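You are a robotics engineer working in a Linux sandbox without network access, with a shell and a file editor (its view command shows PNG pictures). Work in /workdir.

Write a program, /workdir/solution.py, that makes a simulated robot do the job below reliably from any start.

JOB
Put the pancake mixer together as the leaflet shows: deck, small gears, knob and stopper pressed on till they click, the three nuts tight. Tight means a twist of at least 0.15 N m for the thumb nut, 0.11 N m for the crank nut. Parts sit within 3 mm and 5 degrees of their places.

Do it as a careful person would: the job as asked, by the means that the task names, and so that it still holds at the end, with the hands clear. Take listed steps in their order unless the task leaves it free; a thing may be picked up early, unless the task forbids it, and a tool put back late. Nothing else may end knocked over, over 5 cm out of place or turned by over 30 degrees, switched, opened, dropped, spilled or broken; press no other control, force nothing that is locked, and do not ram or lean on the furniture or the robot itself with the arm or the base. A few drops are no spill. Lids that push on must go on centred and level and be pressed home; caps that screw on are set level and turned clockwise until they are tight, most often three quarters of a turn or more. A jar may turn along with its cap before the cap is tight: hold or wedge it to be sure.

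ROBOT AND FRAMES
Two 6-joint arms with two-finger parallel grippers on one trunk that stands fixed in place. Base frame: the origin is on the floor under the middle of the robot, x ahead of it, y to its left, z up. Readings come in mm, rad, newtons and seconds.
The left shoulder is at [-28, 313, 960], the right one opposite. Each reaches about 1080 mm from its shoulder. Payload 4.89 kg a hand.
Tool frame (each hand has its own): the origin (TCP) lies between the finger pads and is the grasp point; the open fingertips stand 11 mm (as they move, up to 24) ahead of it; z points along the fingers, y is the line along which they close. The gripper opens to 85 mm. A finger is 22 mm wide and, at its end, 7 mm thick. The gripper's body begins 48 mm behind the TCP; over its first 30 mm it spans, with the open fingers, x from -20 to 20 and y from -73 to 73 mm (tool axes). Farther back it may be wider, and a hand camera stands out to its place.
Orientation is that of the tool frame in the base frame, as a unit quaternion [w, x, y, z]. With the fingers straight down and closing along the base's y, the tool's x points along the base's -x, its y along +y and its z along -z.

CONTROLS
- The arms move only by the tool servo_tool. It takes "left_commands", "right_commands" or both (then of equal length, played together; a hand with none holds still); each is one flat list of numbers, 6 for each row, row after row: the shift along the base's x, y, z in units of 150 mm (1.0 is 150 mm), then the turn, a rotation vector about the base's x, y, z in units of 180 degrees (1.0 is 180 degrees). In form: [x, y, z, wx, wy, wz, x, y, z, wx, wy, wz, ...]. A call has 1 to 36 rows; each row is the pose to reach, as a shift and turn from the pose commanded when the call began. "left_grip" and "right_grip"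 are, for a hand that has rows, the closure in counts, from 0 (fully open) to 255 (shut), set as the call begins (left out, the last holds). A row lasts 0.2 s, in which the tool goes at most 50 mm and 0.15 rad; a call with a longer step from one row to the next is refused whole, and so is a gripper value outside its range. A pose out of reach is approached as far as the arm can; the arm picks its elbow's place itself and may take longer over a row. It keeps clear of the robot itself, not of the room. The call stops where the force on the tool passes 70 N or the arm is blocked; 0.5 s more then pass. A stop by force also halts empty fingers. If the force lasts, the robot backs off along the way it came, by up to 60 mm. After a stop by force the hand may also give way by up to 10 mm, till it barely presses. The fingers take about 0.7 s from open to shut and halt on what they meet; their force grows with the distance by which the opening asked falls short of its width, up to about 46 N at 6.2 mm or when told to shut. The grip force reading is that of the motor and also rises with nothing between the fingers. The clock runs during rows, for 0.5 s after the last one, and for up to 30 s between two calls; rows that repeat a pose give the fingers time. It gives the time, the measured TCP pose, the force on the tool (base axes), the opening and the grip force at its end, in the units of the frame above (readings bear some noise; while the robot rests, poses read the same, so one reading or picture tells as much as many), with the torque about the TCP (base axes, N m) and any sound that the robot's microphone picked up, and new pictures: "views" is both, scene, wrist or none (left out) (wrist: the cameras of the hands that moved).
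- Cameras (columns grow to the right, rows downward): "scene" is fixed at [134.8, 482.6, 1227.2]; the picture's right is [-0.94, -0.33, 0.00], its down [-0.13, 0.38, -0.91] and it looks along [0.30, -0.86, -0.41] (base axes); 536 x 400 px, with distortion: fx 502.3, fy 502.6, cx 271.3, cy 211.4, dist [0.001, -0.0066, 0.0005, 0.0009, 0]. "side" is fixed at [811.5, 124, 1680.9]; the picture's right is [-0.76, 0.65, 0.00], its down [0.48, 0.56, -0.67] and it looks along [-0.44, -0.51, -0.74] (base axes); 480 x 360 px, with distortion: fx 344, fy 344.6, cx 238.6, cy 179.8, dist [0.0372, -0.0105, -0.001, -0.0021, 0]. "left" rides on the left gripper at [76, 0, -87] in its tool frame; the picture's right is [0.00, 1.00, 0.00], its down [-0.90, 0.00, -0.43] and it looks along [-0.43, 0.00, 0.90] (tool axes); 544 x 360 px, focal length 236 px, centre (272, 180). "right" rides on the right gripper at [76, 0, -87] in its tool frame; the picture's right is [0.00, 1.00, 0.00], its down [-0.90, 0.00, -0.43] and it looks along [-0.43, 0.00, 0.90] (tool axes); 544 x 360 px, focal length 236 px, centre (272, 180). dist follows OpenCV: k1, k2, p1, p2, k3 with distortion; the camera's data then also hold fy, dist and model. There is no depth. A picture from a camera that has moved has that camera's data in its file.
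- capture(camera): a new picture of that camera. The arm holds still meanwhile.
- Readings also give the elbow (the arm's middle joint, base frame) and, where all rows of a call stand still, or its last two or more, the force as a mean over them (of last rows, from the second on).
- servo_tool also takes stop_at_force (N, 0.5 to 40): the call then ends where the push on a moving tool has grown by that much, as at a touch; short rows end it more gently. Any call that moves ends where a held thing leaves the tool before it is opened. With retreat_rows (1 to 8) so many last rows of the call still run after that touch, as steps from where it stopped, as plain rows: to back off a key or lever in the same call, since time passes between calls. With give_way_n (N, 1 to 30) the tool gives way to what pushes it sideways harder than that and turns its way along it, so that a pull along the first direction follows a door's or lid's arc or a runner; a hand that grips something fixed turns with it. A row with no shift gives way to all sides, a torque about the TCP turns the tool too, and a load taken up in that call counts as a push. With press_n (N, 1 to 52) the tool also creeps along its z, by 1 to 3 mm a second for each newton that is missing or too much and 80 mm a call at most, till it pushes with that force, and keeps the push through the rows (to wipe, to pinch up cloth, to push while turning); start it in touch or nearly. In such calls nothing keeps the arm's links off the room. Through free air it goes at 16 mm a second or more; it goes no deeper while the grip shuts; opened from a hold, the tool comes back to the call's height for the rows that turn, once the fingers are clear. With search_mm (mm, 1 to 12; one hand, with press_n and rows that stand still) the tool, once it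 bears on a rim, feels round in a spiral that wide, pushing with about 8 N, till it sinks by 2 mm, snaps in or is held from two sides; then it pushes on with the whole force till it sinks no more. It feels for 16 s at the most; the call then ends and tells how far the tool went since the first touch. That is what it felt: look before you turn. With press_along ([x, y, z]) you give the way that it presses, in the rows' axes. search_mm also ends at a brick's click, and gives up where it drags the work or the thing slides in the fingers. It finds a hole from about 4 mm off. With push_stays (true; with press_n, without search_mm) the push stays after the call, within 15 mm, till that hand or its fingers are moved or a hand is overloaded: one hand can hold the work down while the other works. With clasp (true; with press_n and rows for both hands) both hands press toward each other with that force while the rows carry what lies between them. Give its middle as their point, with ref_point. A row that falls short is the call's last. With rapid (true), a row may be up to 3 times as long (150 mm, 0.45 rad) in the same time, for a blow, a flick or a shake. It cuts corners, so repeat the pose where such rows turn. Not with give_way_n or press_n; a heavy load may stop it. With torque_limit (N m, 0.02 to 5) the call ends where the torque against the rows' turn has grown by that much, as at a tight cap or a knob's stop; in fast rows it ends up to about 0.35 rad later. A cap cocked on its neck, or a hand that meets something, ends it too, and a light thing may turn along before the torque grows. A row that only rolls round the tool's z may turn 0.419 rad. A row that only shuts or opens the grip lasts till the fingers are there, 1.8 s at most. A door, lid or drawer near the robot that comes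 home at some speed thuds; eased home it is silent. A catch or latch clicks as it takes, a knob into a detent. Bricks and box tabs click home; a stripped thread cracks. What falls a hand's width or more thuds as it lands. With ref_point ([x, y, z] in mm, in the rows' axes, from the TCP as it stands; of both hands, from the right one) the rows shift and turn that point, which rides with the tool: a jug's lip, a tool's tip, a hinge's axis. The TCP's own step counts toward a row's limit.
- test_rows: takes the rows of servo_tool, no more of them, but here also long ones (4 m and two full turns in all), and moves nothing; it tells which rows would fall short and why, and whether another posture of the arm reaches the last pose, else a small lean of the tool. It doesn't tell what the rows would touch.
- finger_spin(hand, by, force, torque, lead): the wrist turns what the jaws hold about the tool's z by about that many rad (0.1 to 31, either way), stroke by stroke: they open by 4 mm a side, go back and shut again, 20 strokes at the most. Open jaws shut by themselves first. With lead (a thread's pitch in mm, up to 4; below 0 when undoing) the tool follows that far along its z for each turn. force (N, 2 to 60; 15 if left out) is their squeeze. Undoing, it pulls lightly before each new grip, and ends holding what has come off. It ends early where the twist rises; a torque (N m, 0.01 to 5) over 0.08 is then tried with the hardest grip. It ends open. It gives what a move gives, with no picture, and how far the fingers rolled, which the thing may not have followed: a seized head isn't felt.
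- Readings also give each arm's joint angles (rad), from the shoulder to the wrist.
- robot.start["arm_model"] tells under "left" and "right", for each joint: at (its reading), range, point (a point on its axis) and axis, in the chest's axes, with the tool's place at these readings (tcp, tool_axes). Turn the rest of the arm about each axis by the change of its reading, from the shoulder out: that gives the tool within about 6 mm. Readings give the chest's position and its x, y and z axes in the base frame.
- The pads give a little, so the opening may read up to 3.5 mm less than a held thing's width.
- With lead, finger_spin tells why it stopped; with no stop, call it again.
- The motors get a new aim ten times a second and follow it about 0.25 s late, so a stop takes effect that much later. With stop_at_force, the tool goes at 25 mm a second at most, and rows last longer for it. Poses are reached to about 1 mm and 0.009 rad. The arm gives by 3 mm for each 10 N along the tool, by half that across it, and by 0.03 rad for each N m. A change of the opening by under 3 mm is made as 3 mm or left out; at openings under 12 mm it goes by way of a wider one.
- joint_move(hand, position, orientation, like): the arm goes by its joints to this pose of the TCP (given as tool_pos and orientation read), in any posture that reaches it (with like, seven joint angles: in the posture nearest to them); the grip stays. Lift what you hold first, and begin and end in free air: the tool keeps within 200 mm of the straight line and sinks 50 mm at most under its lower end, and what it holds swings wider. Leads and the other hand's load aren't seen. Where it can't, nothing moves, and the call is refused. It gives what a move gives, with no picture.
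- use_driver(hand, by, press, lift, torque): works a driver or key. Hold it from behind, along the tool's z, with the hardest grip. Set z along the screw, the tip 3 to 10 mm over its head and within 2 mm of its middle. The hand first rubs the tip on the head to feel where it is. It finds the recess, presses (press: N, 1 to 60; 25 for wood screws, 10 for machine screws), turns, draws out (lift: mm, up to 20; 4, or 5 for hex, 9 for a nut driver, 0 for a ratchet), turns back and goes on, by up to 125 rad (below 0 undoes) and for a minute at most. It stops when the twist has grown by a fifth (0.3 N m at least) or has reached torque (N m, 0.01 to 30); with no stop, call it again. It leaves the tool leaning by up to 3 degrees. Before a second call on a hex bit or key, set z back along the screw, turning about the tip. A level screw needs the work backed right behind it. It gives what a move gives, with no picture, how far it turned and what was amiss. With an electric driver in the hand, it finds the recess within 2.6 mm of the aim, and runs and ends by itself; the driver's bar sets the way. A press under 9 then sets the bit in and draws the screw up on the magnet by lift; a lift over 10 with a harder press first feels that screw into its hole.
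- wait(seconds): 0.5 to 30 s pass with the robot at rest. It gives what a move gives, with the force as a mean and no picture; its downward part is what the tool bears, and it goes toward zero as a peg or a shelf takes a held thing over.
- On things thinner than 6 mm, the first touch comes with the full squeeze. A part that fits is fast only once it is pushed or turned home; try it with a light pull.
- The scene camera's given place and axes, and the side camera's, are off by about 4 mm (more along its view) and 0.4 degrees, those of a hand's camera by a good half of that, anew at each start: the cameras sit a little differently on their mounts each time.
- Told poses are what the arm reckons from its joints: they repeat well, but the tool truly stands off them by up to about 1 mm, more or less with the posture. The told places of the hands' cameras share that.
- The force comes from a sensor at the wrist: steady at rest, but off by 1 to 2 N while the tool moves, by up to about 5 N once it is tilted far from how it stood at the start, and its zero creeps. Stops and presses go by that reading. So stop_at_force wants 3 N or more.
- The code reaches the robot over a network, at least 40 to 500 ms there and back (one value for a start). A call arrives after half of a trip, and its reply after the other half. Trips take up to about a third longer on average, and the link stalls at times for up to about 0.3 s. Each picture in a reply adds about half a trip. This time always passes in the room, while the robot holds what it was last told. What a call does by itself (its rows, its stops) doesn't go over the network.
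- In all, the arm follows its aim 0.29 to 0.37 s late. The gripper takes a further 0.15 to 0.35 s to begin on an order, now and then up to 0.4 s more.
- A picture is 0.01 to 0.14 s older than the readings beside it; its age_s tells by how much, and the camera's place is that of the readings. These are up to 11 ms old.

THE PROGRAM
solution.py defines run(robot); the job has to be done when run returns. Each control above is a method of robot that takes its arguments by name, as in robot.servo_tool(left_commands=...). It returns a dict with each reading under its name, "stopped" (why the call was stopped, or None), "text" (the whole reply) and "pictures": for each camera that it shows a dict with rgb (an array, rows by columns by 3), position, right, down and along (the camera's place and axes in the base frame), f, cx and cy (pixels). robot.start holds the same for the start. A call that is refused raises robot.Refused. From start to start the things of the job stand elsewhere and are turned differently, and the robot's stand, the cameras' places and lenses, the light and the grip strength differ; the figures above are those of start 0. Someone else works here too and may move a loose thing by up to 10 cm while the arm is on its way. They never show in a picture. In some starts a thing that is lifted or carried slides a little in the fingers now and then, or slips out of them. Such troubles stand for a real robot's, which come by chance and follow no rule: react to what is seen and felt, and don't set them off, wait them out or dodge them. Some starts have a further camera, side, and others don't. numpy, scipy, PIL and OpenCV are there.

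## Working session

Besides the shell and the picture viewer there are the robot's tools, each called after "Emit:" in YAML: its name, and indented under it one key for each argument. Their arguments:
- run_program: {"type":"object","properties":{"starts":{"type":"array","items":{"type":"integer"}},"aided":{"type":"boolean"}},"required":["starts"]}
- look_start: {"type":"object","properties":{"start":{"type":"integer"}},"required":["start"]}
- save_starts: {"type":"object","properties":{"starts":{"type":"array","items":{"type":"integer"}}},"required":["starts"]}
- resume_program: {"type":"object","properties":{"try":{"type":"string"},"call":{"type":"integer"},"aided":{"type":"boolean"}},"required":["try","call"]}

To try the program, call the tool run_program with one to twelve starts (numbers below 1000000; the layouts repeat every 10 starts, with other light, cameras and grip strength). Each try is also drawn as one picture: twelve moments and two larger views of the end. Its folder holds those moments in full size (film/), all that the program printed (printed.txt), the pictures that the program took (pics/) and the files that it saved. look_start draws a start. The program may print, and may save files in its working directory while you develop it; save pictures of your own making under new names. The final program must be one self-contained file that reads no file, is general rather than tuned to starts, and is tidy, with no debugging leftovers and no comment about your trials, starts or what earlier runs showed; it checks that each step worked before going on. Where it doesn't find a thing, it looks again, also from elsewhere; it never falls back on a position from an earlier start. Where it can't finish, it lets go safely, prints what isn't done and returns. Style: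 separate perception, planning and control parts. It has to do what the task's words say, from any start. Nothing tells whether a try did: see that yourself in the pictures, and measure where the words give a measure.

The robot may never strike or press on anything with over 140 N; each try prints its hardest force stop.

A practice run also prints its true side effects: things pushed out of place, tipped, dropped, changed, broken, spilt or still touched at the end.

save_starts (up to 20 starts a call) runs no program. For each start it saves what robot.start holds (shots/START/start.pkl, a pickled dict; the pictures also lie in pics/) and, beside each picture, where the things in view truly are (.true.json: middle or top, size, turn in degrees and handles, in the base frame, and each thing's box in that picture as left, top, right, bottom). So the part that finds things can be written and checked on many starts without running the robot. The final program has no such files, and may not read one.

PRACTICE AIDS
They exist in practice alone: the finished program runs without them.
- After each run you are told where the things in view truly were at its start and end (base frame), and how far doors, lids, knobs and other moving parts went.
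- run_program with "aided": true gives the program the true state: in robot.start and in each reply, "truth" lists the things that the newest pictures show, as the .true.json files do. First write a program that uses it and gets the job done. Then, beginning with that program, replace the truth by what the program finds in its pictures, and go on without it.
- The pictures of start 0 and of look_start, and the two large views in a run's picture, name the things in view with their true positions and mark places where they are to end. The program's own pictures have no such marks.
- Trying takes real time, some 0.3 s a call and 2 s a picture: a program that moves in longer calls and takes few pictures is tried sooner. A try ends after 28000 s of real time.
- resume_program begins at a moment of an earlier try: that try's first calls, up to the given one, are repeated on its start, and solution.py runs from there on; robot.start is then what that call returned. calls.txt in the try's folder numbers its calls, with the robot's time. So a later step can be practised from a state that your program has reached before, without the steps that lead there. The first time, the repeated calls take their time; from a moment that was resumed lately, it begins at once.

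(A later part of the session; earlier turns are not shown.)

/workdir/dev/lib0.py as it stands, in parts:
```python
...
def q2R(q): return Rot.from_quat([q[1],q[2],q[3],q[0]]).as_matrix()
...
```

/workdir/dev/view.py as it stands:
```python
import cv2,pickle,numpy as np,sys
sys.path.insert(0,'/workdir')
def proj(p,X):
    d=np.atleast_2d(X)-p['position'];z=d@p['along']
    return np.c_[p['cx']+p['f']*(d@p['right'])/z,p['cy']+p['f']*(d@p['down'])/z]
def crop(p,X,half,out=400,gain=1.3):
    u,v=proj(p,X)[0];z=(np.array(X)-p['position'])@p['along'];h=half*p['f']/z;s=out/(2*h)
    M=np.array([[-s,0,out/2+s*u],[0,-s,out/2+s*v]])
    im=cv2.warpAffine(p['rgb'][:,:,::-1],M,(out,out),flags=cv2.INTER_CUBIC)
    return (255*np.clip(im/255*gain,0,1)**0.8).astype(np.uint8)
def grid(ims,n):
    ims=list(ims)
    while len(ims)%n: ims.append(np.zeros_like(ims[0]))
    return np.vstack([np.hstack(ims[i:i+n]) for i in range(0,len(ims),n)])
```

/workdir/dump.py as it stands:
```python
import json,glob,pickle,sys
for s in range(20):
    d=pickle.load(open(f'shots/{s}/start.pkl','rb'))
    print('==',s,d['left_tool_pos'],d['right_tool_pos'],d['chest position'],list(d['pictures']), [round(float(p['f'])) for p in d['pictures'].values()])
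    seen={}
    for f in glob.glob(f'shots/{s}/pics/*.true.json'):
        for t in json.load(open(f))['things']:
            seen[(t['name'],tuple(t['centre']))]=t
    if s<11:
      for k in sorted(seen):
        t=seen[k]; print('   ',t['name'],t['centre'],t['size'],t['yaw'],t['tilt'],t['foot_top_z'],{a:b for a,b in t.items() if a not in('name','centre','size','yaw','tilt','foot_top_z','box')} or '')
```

View /workdir/tmp/a.png

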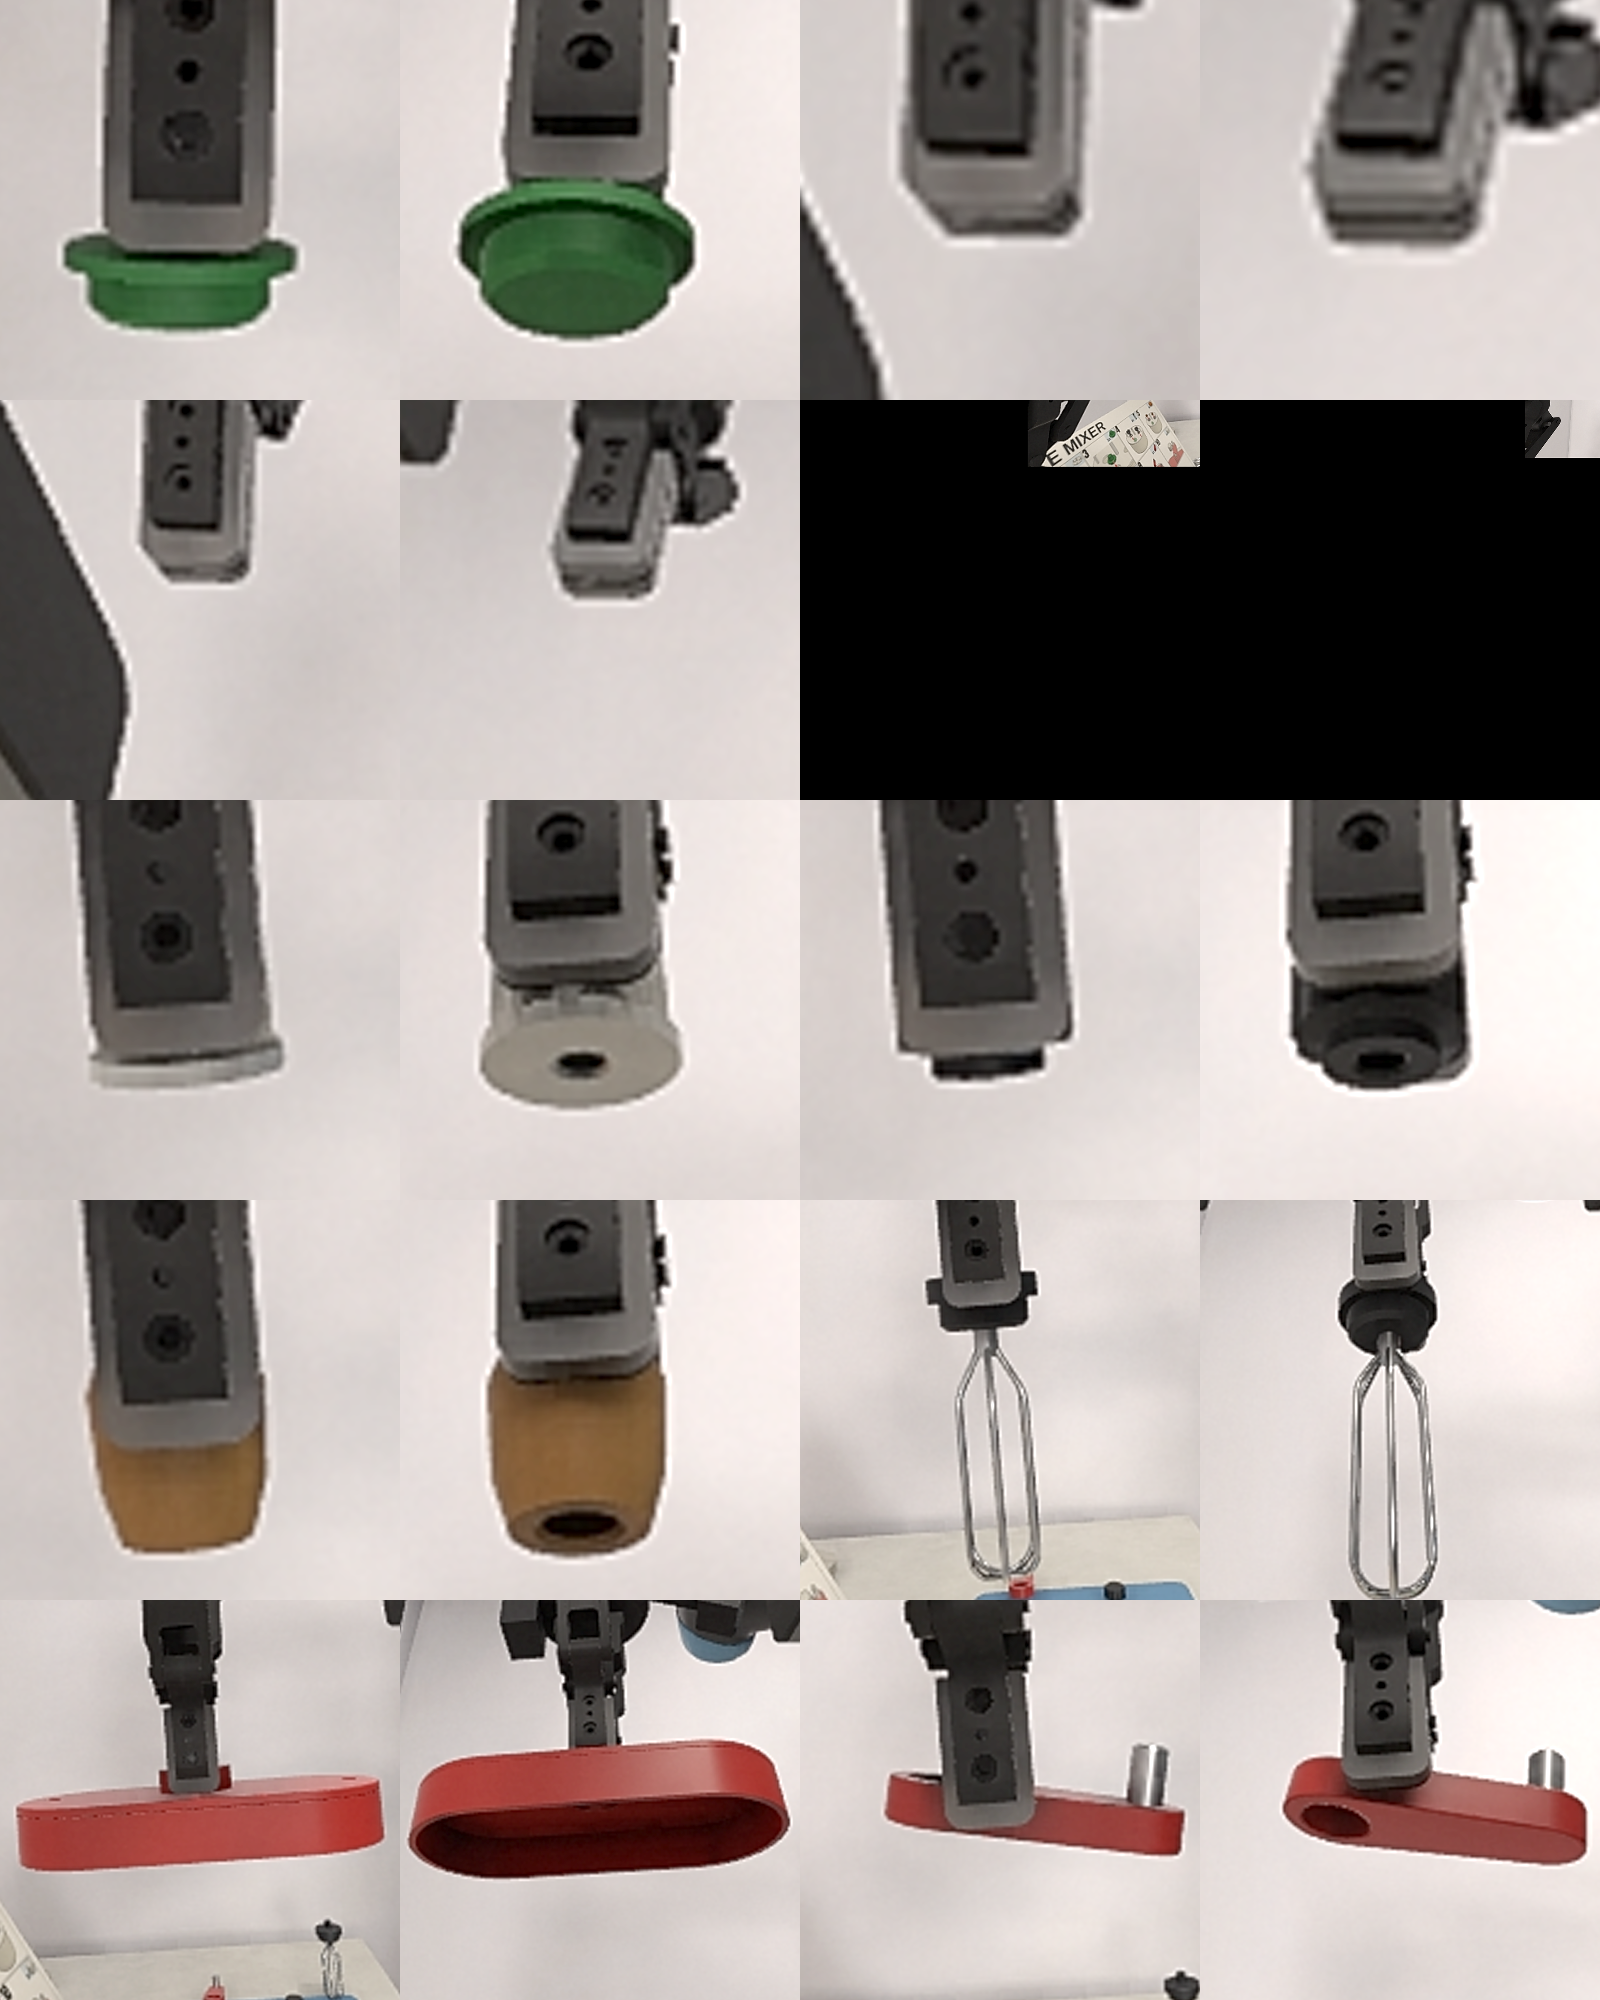

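```bash
cd /workdir; grep -E '^(STOP|cnut|tnut|knob|beater|cover|crank)' runs/005_start0/printed.txt | cut -c1-200;  python3 -c "
import sys;sys.path.insert(0,'dev')
from view import *
from lib0 import *
for s in range(8):
    d=pickle.load(open(f'shots/{s}/start.pkl','rb'))
    for h in ['left','right']:
        p=d['pictures'][h];R=q2R(d[h+'_orientation'])
        print(s,h,np.round(R.T@(p['position']-d[h+'_tool_pos']),1),np.round(R.T@p['along'],4),np.round(R.T@p['right'],4),p['f'])
L=pickle.load(open('runs/005_start0/log.pkl','rb'))
ims=[]
for n in ['g0','g120','g255']:
    l=[l for l in L if l[0]==n and l[1]=='right'][0];ims.append(crop(l[2],np.array(l[3]['right_tool_pos'])+[0,0,0],75,gain=1.6,out=520))
for n in ['g0','g120','g255']:
    l=[l for l in L if l[0]==n and l[1]=='left'][0];ims.append(crop(l[2],np.array(l[3]['right_tool_pos'])+[-20,0,50],110,gain=1.3,out=520))
for n in ['gs0','gs160','gs255']:
    l=[l for l in L if l[0]==n and l[1]=='left'][0];ims.append(crop(l[2],np.array(l[3]['right_tool_pos'])+[0,0,50],110,gain=1.3,out=520))
cv2.imwrite('tmp/a.png',grid(ims,3))
ims=[]
for n in ['stopper','cnut','tnut','knob','beater','cover','crank']:
    l=[l for l in L if l[0]==n and l[1]=='right'][0];ims.append(crop(l[2],np.array(l[3]['right_tool_pos'])+[0,0,-25],35 if n not in('cover','crank') else 80,gain=1.4,out=400))
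cv2.imwrite('tmp/b.png',grid(ims,4))
"
```

```text
STOP stopped in row 4 (left hand): the force on the tool passed its limit at 73 N (the readings are from after the stop) (hand on the other arm); the commanded pose is now the measured one
STOP stopped in row 2 (right hand): the force on the tool passed its limit at 95 N (the readings are from after the stop) (hand on the other arm); the commanded pose is now the measured one
STOP stopped in row 5 (left hand): the force on the tool passed its limit at 93 N (the readings are from after the stop) (hand on the other arm); the commanded pose is now the measured one
STOP stopped in row 4 (right hand): the force on the tool passed its limit at 98 N (the readings are from after the stop) (hand on the other arm); the commanded pose is now the measured one
cnut 189.2 [461.9, -589.8, 779.0] [-0.1, -0.6, 0.0] 24.4 46.0 None {}
cnut 193.3 [478.6, -329.5, 1120.9] [0.3, -0.5, -0.5] 24.4 45.8 None {}
tnut 216.1 [416.6, -754.8, 779.0] [-0.2, -0.8, -0.2] 24.4 45.6 None {}
tnut 221.0 [479.1, -328.9, 1120.5] [-0.5, -0.5, -0.4] 24.4 46.1 None {}
knob 246.1 [479.9, -747.7, 789.9] [-0.5, -0.4, 0.4] 26.0 45.3 None {}
knob 251.0 [478.5, -329.3, 1120.2] [-0.5, -0.9, -0.6] 26.0 45.7 None {}
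beater 274.4 [342.7, -843.5, 859.6] [-0.4, -0.6, 0.2] 35.6 45.8 None {}
beater 279.5 [479.1, -329.4, 1120.5] [-0.6, -0.6, -0.9] 35.6 45.5 None {}
cover 303.5 [345.1, -620.8, 799.5] [-0.4, -0.6, 0.6] 34.0 45.8 None {}
cover 307.9 [479.0, -329.3, 1121.1] [-0.8, -0.7, -1.5] 34.0 46.0 None {}
crank 331.6 [506.1, -849.1, 778.9] [-0.6, -0.5, -0.6] 28.8 45.6 None {}
crank 336.9 [478.5, -329.0, 1120.4] [-0.8, -1.0, -1.5] 28.8 45.8 None {}
0 left [ 76.8   0.9 -87.5] [-4.302e-01  1.000e-04  9.027e-01] [-4.e-04  1.e+00 -2.e-04] 236.5
0 right [ 74.7   0.3 -87.3] [-4.305e-01 -7.000e-04  9.026e-01] [-1.7e-03  1.0e+00 -1.0e-04] 236.5
1 left [ 75.6  -0.9 -87.5] [-4.297e-01  7.000e-04  9.029e-01] [ 3.e-04  1.e+00 -6.e-04] 236.5
1 right [ 77.1   0.4 -87.2] [-4.297e-01 -1.000e-04  9.030e-01] [-6.e-04  1.e+00 -2.e-04] 236.5
2 left [ 75.9   1.5 -87.9] [-4.303e-01 -1.000e-04  9.027e-01] [-3.e-04  1.e+00 -1.e-04] 236.5
2 right [ 74.9  -0.3 -87.3] [-0.4316  0.0014  0.9021] [ 4.0e-04  1.0e+00 -1.4e-03] 236.5
3 left [ 74.9   0.7 -87.9] [-0.4286  0.0013  0.9035] [ 0.001  1.    -0.001] 236.5
3 right [ 75.8  -1.3 -87.4] [-0.4282  0.002   0.9037] [ 0.002   1.     -0.0013] 236.5
4 left [ 75.1  -1.4 -87.7] [-0.4301 -0.001   0.9028] [-7.e-04  1.e+00  8.e-04] 236.5
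4 right [ 77.    0.3 -87.3] [-0.4305 -0.0011  0.9026] [3.0e-04 1.0e+00 1.3e-03] 236.5
5 left [ 76.8  -0.3 -88. ] [-0.4302 -0.0019  0.9028] [-0.0011  1.      0.0016] 236.5
5 right [ 75.5   1.5 -87.5] [-0.4302 -0.0017  0.9028] [-7.0e-04  1.0e+00  1.6e-03] 236.5
6 left [ 75.4   0.9 -87.6] [-4.302e-01  4.000e-04  9.027e-01] [ 3.e-04  1.e+00 -2.e-04] 236.5
6 right [ 75.2  -0.9 -87.3] [-0.4304  0.      0.9026] [2.e-04 1.e+00 1.e-04] 236.5
7 left [ 75.1  -1.5 -87.6] [-4.313e-01  1.000e-04  9.022e-01] [6.e-04 1.e+00 3.e-04] 236.5
7 right [ 77.    0.1 -87.4] [-4.306e-01  3.000e-04  9.026e-01] [-7.e-04  1.e+00 -7.e-04] 236.5
```

View /workdir/tmp/a.png

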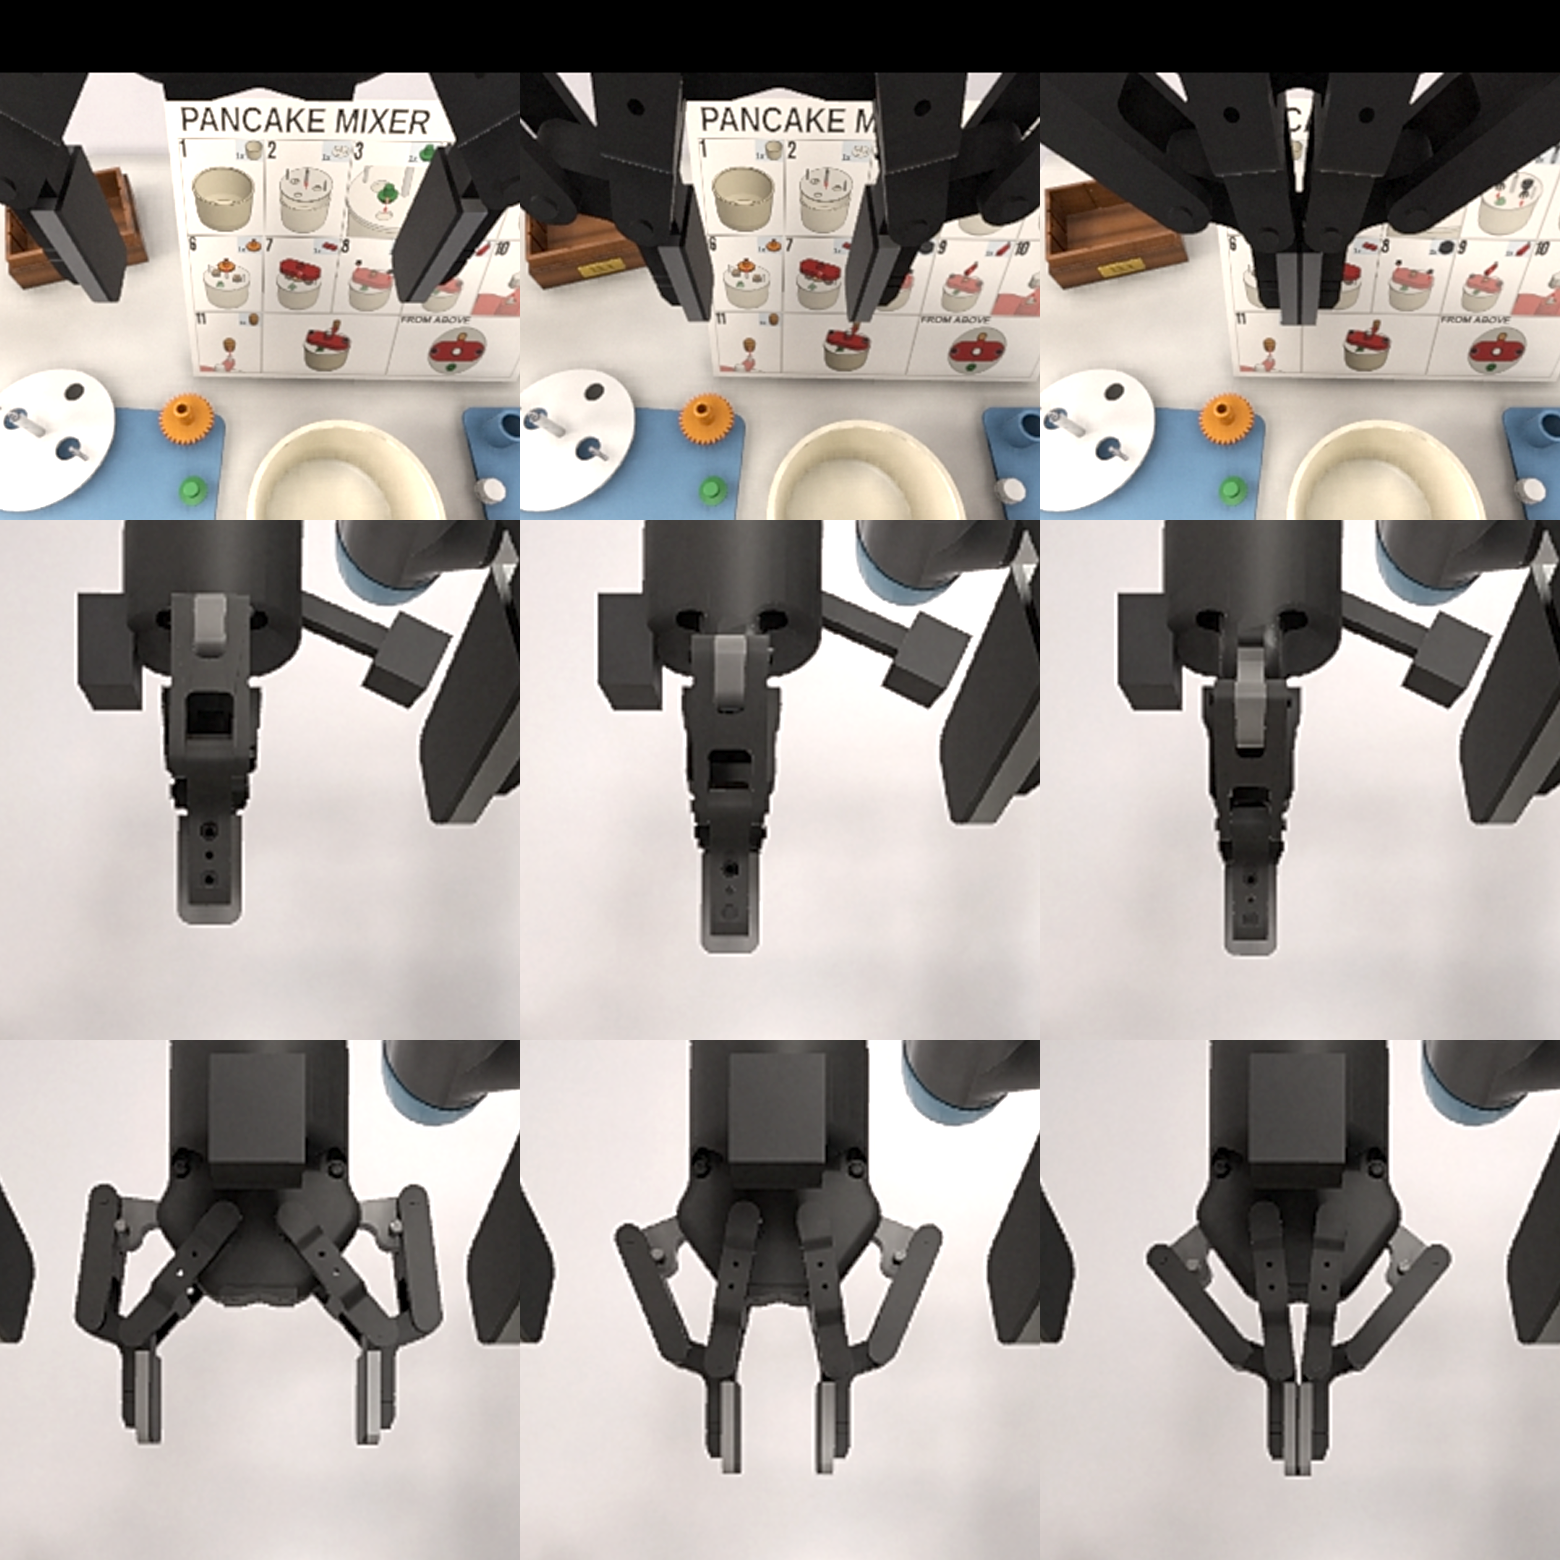

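View /workdir/tmp/b.png

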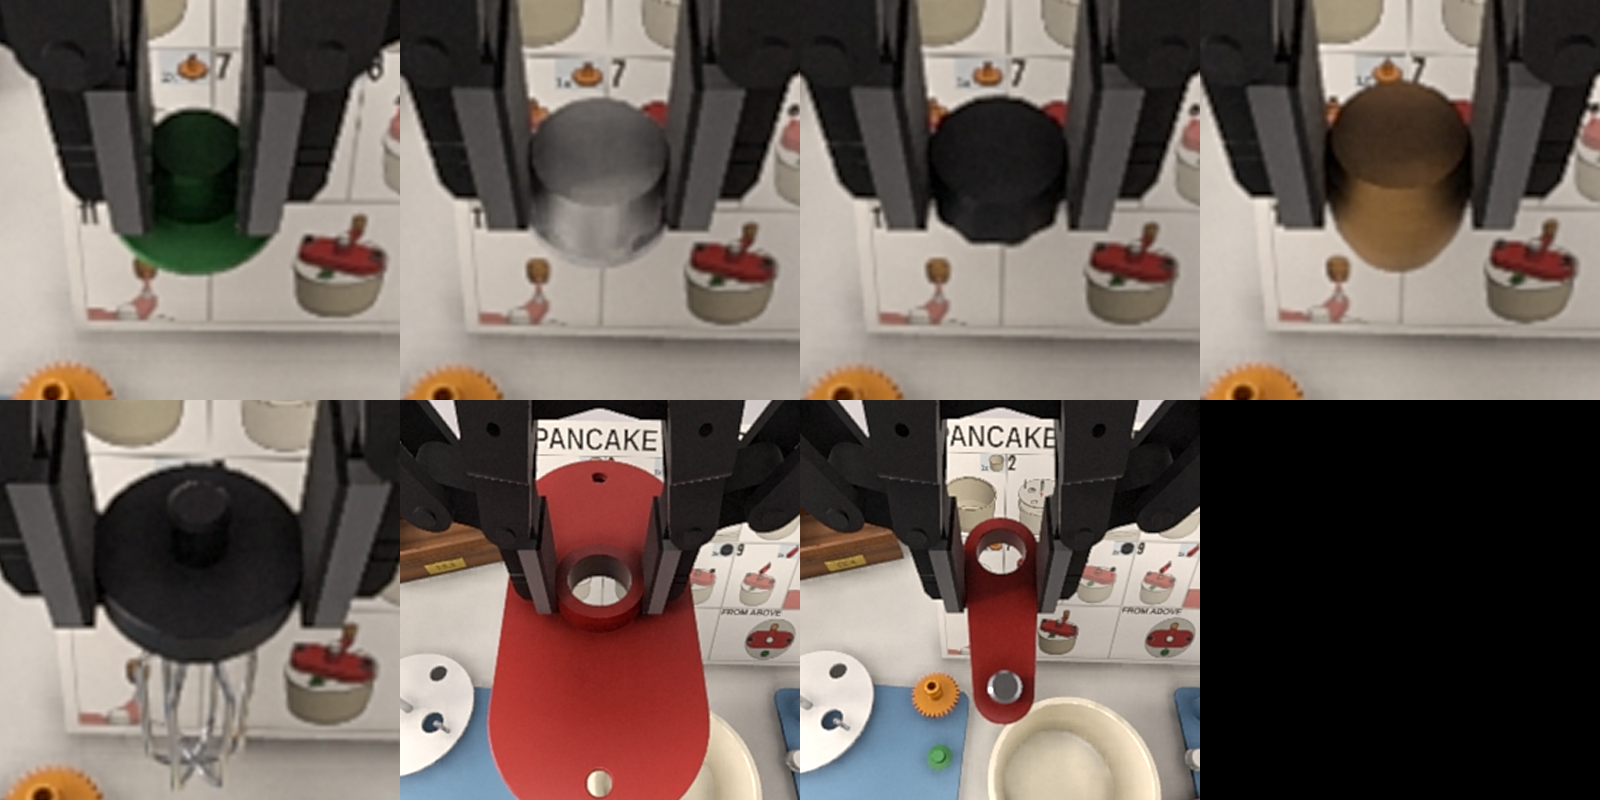

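```bash
cd /workdir; python3 -c "
import sys;sys.path.insert(0,'dev')
from view import *
from lib0 import *
L=pickle.load(open('runs/005_start0/log.pkl','rb'))
for l in L[::2]+L[1:6:2]:
    h=l[1];d=l[3] if h=='right' else l[4];p=l[2];R=q2R(d[h+'_orientation'])
    print(l[0],h,np.round(R.T@(p['position']-d[h+'_tool_pos']),1),np.round(p['position']-d[h+'_tool_pos']-R@[76,0,-87.4],1),np.round(R.T@p['along'],4),np.round(R.T@p['right'],4),p['age_s'])
"; cat runs/005_start0/pics/*7_right.json | head -c 700
```

```text
g0 right [ 74.7   0.4 -87.2] [ 1.3  0.5 -0.2] [-4.299e-01  1.000e-04  9.029e-01] [-1.3e-03  1.0e+00 -7.0e-04] 0.131
g40 right [ 74.7   0.4 -87.2] [ 1.3  0.5 -0.2] [-4.300e-01  1.000e-04  9.029e-01] [-1.3e-03  1.0e+00 -7.0e-04] 0.123
g80 right [ 74.7   0.4 -87.2] [ 1.3  0.5 -0.2] [-4.299e-01  1.000e-04  9.029e-01] [-1.3e-03  1.0e+00 -7.0e-04] 0.115
g120 right [ 74.7   0.4 -87.2] [ 1.3  0.5 -0.2] [-4.299e-01  1.000e-04  9.029e-01] [-1.3e-03  1.0e+00 -7.0e-04] 0.117
g160 right [ 74.7   0.4 -87.2] [ 1.3  0.5 -0.2] [-4.299e-01  1.000e-04  9.029e-01] [-1.3e-03  1.0e+00 -7.0e-04] 0.131
g200 right [ 74.7   0.4 -87.2] [ 1.3  0.5 -0.2] [-4.300e-01  1.000e-04  9.029e-01] [-1.3e-03  1.0e+00 -7.0e-04] 0.123
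g230 right [ 74.7   0.4 -87.2] [ 1.3  0.5 -0.2] [-4.300e-01  1.000e-04  9.029e-01] [-1.3e-03  1.0e+00 -7.0e-04] 0.105
g255 right [ 74.7   0.4 -87.2] [ 1.3  0.5 -0.2] [-4.300e-01  1.000e-04  9.029e-01] [-1.3e-03  1.0e+00 -7.0e-04] 0.12
gs255 left [ 75.3  -1.3 -87.8] [-1.3  0.1  0.8] [-0.4302  0.0019  0.9027] [ 2.5e-03  1.0e+00 -9.0e-04] 0.132
gs80 left [ 75.3  -1.3 -87.8] [-1.3  0.1  0.8] [-0.4302  0.0019  0.9027] [ 2.5e-03  1.0e+00 -9.0e-04] 0.118
stopper right [ 74.5   0.5 -87.3] [ 1.5  0.5 -0.1] [-4.303e-01  5.000e-04  9.026e-01] [ 7.e-04  1.e+00 -3.e-04] 0.113
stopper left [ 75.   -1.3 -87.5] [-1.3  0.3  1. ] [-0.4295  0.0015  0.9031] [ 0.0014  1.     -0.001 ] 0.133
small left [ 75.2  -1.  -87.6] [-1.  -0.1  0.9] [-4.315e-01  6.000e-04  9.021e-01] [ 5.e-04  1.e+00 -3.e-04] 0.117
large right [ 74.6   0.5 -87.2] [ 1.4  0.5 -0.2] [-4.297e-01  2.000e-04  9.030e-01] [ 2.e-04  1.e+00 -1.e-04] 0.121
large left [ 75.   -0.9 -87.4] [-0.9  0.2  1. ] [-4.316e-01 -2.000e-04  9.020e-01] [3.0000e-04 1.0001e+00 4.0000e-04] 0.104
deck left [ 75.   -1.  -87.7] [-1.1 -0.   1. ] [-4.299e-01 -5.000e-04  9.029e-01] [2.e-04 1.e+00 7.e-04] 0.114
cnut right [ 74.2   0.4 -87.3] [ 1.7  0.4 -0.1] [-0.429   0.0016  0.9033] [-1.0e-04  1.0e+00 -1.7e-03] 0.132
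cnut left [ 75.   -0.4 -87.3] [-0.5  0.1  1. ] [-0.4311 -0.0019  0.9023] [4.0e-04 1.0e+00 2.3e-03] 0.122
tnut left [ 75.3  -1.3 -87.6] [-1.3 -0.2  0.6] [-0.4315 -0.0017  0.9021] [1.0e-04 1.0e+00 1.9e-03] 0.108
knob right [ 74.    0.4 -87.4] [1.9 0.4 0. ] [-0.4291  0.0017  0.9032] [-2.0e-04  1.0e+00 -1.9e-03] 0.124
knob left [ 74.6  -0.9 -87.5] [-1.   0.3  1.3] [-0.4307 -0.0011  0.9025] [6.0e-04 1.0e+00 1.4e-03] 0.127
beater left [ 75.3  -0.9 -87.9] [-1.   0.1  0.8] [-0.4309 -0.0019  0.9024] [0.     1.     0.0022] 0.109
cover right [ 74.7   0.6 -87.1] [ 1.3  0.6 -0.3] [-0.4303 -0.      0.9027] [-1.4e-03  1.0e+00 -6.0e-04] 0.122
cover left [ 75.   -0.9 -87.6] [-1.   0.4  0.9] [-4.294e-01  1.000e-04  9.031e-01] [2.1e-03 1.0e+00 9.0e-04] 0.125
crank left [ 75.   -1.2 -87.8] [-1.3 -0.   1. ] [-4.296e-01  3.000e-04  9.030e-01] [ 3.0000e-04  1.0001e+00 -2.0000e-04] 0.111
g0 left [ 75.3  -1.3 -87.8] [-1.3  0.1  0.8] [-0.4302  0.002   0.9027] [ 0.0025  1.     -0.001 ] 0.113
g40 left [ 75.3  -1.3 -87.7] [-1.3 -0.   0.8] [-0.4302  0.0018  0.9027] [ 2.4e-03  1.0e+00 -9.0e-04] 0.128
g80 left [ 75.3  -1.3 -87.7] [-1.3 -0.   0.8] [-0.4302  0.0018  0.9027] [ 2.4e-03  1.0e+00 -9.0e-04] 0.107
{"position": [403.7, -328.3, 1207.3], "right": [-0.0062, 0.9999, -0.0098], "down": [0.9006, 0.0099, 0.4346], "along": [0.4346, -0.0061, -0.9006], "f": 236.5, "cx": 272.0, "cy": 180.0, "age_s": 0.123}
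```

```bash
cd /workdir
mkdir -p src; cat > src/00_head.py <<'E'
"""Puts the pancake mixer together in the leaflet's order, with the right hand and its camera.

Lengths are in mm and angles in rad. A pose is a 4 x 4 matrix. A part's own frame has its origin
in the middle of its underside and its z along the axis on which it is fitted.
"""
import itertools
from dataclasses import dataclass, field

import cv2
import numpy as np
from scipy import ndimage
from scipy.spatial.transform import Rotation

# ======================================================================================
# Geometry
# ======================================================================================

EX, EY, EZ = np.eye(3)
rad = np.radians


class Trouble(Exception):
    """A step did not work as planned."""


def unit(v):
    v = np.asarray(v, float)
    return v / np.maximum(np.linalg.norm(v, axis=-1, keepdims=True), 1e-9)


def turn(vector):
    return Rotation.from_rotvec(vector).as_matrix()


def turn_between(a, b):
    """The rotation vector that takes the orientation of pose a to that of pose b."""
    return Rotation.from_matrix(b[:3, :3] @ a[:3, :3].T).as_rotvec()


def swing(a, b):
    """The smallest rotation that takes direction a to direction b."""
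    axis = np.cross(a, b)
    if np.linalg.norm(axis) < 1e-9:
        axis = np.cross(a, EX if abs(a[0]) < 0.9 else EY)
    return turn(unit(axis) * angle(a, b))


def angle(a, b):
    return np.arccos(np.clip(np.sum(unit(a) * unit(b), axis=-1), -1, 1))


def wrap(a, period=2 * np.pi):
    return (a + period / 2) % period - period / 2


def heading(a):
    return np.array([np.cos(a), np.sin(a), 0.0])


def pose(position=(0, 0, 0), rotation=None):
    matrix = np.eye(4)
    matrix[:3, 3] = position
    if rotation is not None:
        matrix[:3, :3] = rotation
    return matrix


def level(position, yaw=0.0):
    return pose(position, turn(EZ * yaw))


def shifted(matrix, shift):
    return pose(matrix[:3, 3] + shift, matrix[:3, :3])


def inverse(matrix):
    return pose(-matrix[:3, :3].T @ matrix[:3, 3], matrix[:3, :3].T)


def apply(matrix, points):
    return np.asarray(points, float) @ matrix[:3, :3].T + matrix[:3, 3]


def yaw_of(matrix):
    return np.arctan2(matrix[1, 0], matrix[0, 0])


def tilt_of(matrix):
    return angle(matrix[:3, 2], EZ)


def grid(*axes):
    return np.stack(np.meshgrid(*axes, indexing="ij"), -1).reshape(-1, len(axes)).astype(float)

E
cat > src/40_kin.py <<'E'

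class Kinematics:
    """Closed-form model of the right arm with its elbow up, measured from the robot's arm model."""

    def __init__(self, start):
        model = start["arm_model"]["right"]
        point = np.array(model["point"]) + start["chest position"]
        axis = np.array(model["axis"])
        tcp = np.array(model["tcp"]) + start["chest position"]

        def across(v, direction):
            return np.linalg.norm(v - (v @ direction) * direction)

        self.base = point[0]
        self.upper = across(point[3] - point[1], axis[1])
        self.fore = across(point[4] - point[3], axis[1])
        self.side = abs((point[5] - point[0]) @ axis[1])
        self.wrist = abs((point[6] - point[5]) @ axis[5])
        self.hand = abs((tcp - point[5]) @ axis[6])
        self.elbow_range = (model["range"][3][0] + 0.25, model["range"][3][1] - 0.12)
        self.roll_limit = model["range"][6][1] - 0.08

    def _frame(self, position, direction):
        """The wrist's middle, the arm's forward and sideways directions, and the tool's x at zero roll."""
        centre = position - self.hand * direction
        offset = centre - self.base
        reach = np.maximum(np.hypot(offset[..., 0], offset[..., 1]), self.side + 1)
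        pan = np.arctan2(offset[..., 1], offset[..., 0]) - np.arcsin(self.side / reach)
        forward = np.stack([np.cos(pan), np.sin(pan), 0 * pan], -1)
        sideways = np.cross(EZ, forward)
        return centre, forward, sideways, unit(np.cross(sideways, direction))

    def roll(self, tools):
        """The angle of the last joint."""
        direction = tools[..., :3, 2]
        neutral = self._frame(tools[..., :3, 3], direction)[3]
        x = tools[..., :3, 0]
        return np.arctan2(np.sum(np.cross(neutral, x) * direction, -1), np.sum(neutral * x, -1))

    def tool(self, position, direction, roll):
        """The tool pose with its z along direction and the last joint at roll."""
        direction = unit(direction)
        x = turn(direction * roll) @ self._frame(np.asarray(position, float), direction)[3]
        return pose(position, np.column_stack([x, np.cross(direction, x), direction]))

    def solve(self, tools):
        """Whether each pose is within reach, and the middles of the balls that cover the arm's links."""
        position, direction = tools[..., :3, 3], tools[..., :3, 2]
        centre, forward, sideways, neutral = self._frame(position, direction)
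        wrist = centre + self.wrist * neutral
        out, up = np.sum((wrist - self.base) * forward, -1), wrist[..., 2] - self.base[2]
        cosine = (out ** 2 + up ** 2 - self.upper ** 2 - self.fore ** 2) / (2 * self.upper * self.fore)
        bend = np.arccos(np.clip(cosine, -1, 1))
        lift = np.arctan2(up, out) + np.arctan2(self.fore * np.sin(bend), self.upper + self.fore * np.cos(bend))
        elbow = self.base + self.upper * (np.cos(lift)[..., None] * forward + np.sin(lift)[..., None] * EZ)
        knuckle = wrist - self.side * sideways
        reachable = ((bend > self.elbow_range[0]) & (bend < self.elbow_range[1]) & (out > 0)
                     & (np.abs(self.roll(tools)) < self.roll_limit)
                     & (np.abs(np.sum(sideways * direction, -1)) < 0.9))
        links = [(elbow + self.side * sideways, elbow, 2), (elbow, knuckle, 7), (knuckle - 20 * sideways, wrist, 3),
                 (wrist + 15 * neutral, centre, 2), (centre - 15 * direction, centre + 90 * direction, 3)]
        return reachable, np.stack([a + t * (b - a) for a, b, n in links for t in np.linspace(0, 1, n)], -2)

    def path(self, start, end):
        """Poses from start to end, one servo row apart, along which the last joint stays in its range."""
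        ends = np.array([start, end])
        rolls, offsets = self.roll(ends), ends[:, :3, 3] - self.base
        bearings = np.arctan2(offsets[:, 1], offsets[:, 0])
        radii = np.hypot(offsets[:, 0], offsets[:, 1])

        def at(t):
            arc = self.base + np.interp(t, (0, 1), radii) * heading(np.interp(t, (0, 1), bearings))
            position = (1 - t) * start[:3, 3] + t * end[:3, 3]
            if abs(bearings[1] - bearings[0]) > 0.5:
                position[:2] = arc[:2]
            return self.tool(position, (1 - t) * start[:3, 2] + t * end[:3, 2], np.interp(t, (0, 1), rolls))

        probe = [at(t) for t in np.linspace(0, 1, 9)]
        pace = max(max(np.linalg.norm(b[:3, 3] - a[:3, 3]) / 42, np.linalg.norm(turn_between(a, b)) / 0.13)
                   for a, b in zip(probe, probe[1:]))
        count = max(1, int(np.ceil(8 * pace)))
        return [at(t) for t in np.arange(1, count + 1) / count]

E
cat > dev/e4.py <<'E'
import pickle,time
def rd(r,h='right'):
    q=r[h+'_orientation'];return pose(r[h+'_tool_pos'],Rotation.from_quat([q[1],q[2],q[3],q[0]]).as_matrix())
class H:
    def __init__(s,robot):
        s.r=robot;s.last=robot.start;s.k=Kinematics(robot.start);s.log=[]
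    @property
    def T(s): return rd(s.last)
    def go(s,T,grip=None,hold=1,**kw):
        P=s.k.path(s.T,T);P+=[P[-1]]*hold
        while P:
            o=s.T;n=min(len(P),18);rows=[np.r_[(p[:3,3]-o[:3,3])/150,turn_between(o,p)/np.pi] for p in P[:n]];P=P[n:]
            a={} if grip is None else {'right_grip':grip}
            s.last=s.r.servo_tool(right_commands=[float(x) for x in np.concatenate(rows)],**a,**kw)
            if s.last['stopped']: print('STOP',s.last['stopped']);return
            if 'reach' in s.last['text']: print('SHORT',np.round(T[:3,3]),[l for l in s.last['text'].split('\n') if 'reach' in l]);return
    def shot(s,n):
        r=s.r.capture(camera='right');s.log.append(dict(name=n,pic=r['pictures']['right'],tool=s.T,opening=s.last['right_opening'],truth=r.get('truth'),q=s.last['right_joint angles']));return r
def park(robot):
    o=rd(robot.start,'left')[:3,3];t=np.array([380,560,1180.]);a=o+[0,0,max(0,1120-o[2])]
    pts=[o+(a-o)*i/3 for i in (1,2,3)]+[a+(t-a)*i/18 for i in range(1,19)]
    r=robot.servo_tool(left_commands=[float(x) for p in pts for x in np.r_[(p-o)/150,0,0,0]]);print(r['stopped'],r['left_tool_pos'],r['left_elbow']);return r
def run(robot):
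    h=H(robot);h.last=park(robot);k=h.k;print(vars(k))
    things={}
    def see(r):
        for t in r['truth']: things[(t['name'],tuple(t['centre']))]=t
    see(robot.start)
    h.go(shifted(h.T,[0,0,1130-h.T[2,3]]))
    for b in [-50,-10,30,60]:
        h.go(k.tool(k.base+heading(rad(b))*470+[0,0,170],-EZ,0.0 -0.29));see(h.shot('survey'))
    boards=[t for t in things.values() if t['name']=='plastic board']
    for t in boards:
        c=np.array(t['centre']);f=unit(np.r_[(c-k.base)[:2],0]);s=np.cross(EZ,f)
        for lat in (-110,110):
            p=c+f*-10+s*lat;p[2]=1030
            while not k.solve(k.tool(p,-EZ,-.2))[0]: p+=10*f*(-1 if np.linalg.norm((p-k.base)[:2])>500 else 1)
            h.go(k.tool(p,-EZ,-.2));see(h.shot('board'))
    L=[t for t in things.values() if t['name'] not in('plastic board','leaflet','cruet stand') and 'box' not in t['name'] and 'tea' not in t['name']]
    print([t['name'] for t in things.values()])
    leaf=[t for t in things.values() if t['name']=='leaflet'][0]
    def clear(p):
        z=790
        for t in L:
            if np.hypot(*(np.array(t['centre'][:2])-p[:2]))<t['size'][0]/2+95: z=max(z,t['foot_top_z'][1]+28)
        q=apply(inverse(level(leaf['centre'],rad(leaf['yaw']))),p)
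        if abs(q[0])<210+100: z=max(z,740+(q[1]+96+45)*1.4)
        return z
    for t in sorted(L,key=lambda t:t['centre'][1]):
        c=np.array(t['centre']);f=unit(np.r_[(c-k.base)[:2],0]);s=np.cross(EZ,f)
        for i,(fw,lat) in enumerate([(65,-80),(65,80),(-35,0)]):
            p=c+f*fw+s*lat;d=-EZ;n=0
            while True:
                p[2]=max(clear(p),t['foot_top_z'][1]+60+(40 if t['size'][0]>150 else 0))
                roll=-np.arcsin(134/np.linalg.norm((p-k.base)[:2]))
                if k.solve(k.tool(p,d,roll))[0] and p[2]<1000 or n>40: break
                far=np.linalg.norm((p-k.base)[:2])>480
                p+=8*f*(-1 if far else 1);n+=1
                if far and np.linalg.norm((p-k.base)[:2])>880: d=unit(-EZ+f*min(.5,n*.04))
            T=k.tool(p,d,roll);z=max(h.T[2,3],p[2],900 if i==0 else 0)
            if z>h.T[2,3]+3:h.go(shifted(h.T,[0,0,z-h.T[2,3]]),hold=0)
            if z>p[2]+3:h.go(shifted(T,[0,0,z-p[2]]),hold=0)
            h.go(T);h.shot(t['name']);h.log[-1]['thing']=t
    pickle.dump(dict(log=h.log,things=list(things.values()),start={a:b for a,b in robot.start.items()}),open('log.pkl','wb'))
E
cat src/00_head.py src/40_kin.py dev/e4.py > solution.py; python3 -c "
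import pickle;from solution import *
d=pickle.load(open('shots/0/start.pkl','rb'));k=Kinematics(d);print(vars(k));T=rd(d);print(k.roll(T),k.solve(T))"
```

```text
{'base': array([  60.1, -420.1,  960. ]), 'upper': np.float64(425.0286368940777), 'fore': np.float64(391.97849413044315), 'side': np.float64(134.006), 'wrist': np.float64(100.01734), 'hand': np.float64(242.12189000000015), 'elbow_range': (0.28491, 2.74234), 'roll_limit': 2.97433}
-1.5460760967806428 (np.True_, array([[ 194.49641503, -432.9172959 , 1384.71198567],
       [  60.53825036, -436.49754088, 1384.71198567],
       [  60.53825036, -436.49754088, 1384.71198567],
       [  62.27681981, -501.54771867, 1378.93030306],
       [  64.01538926, -566.59789645, 1373.14862045],
       [  65.75395871, -631.64807423, 1367.36693783],
       [  67.49252816, -696.69825202, 1361.58525522],
       [  69.23109762, -761.7484298 , 1355.80357261],
       [  70.96966707, -826.79860759, 1350.02189   ],
       [  50.97680635, -827.33294858, 1350.02189   ],
       [ 127.95231904, -825.27565559, 1350.02189   ],
       [ 204.92783174, -823.2183626 , 1350.02189   ],
       [ 204.52707599, -808.22371706, 1350.02189   ],
       [ 207.6       , -923.2       , 1350.02189   ],
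       [ 207.6       , -923.2       , 1365.02189   ],
       [ 207.6       , -923.2       , 1312.52189   ],
       [ 207.6       , -923.2       , 1260.02189   ]]))
```

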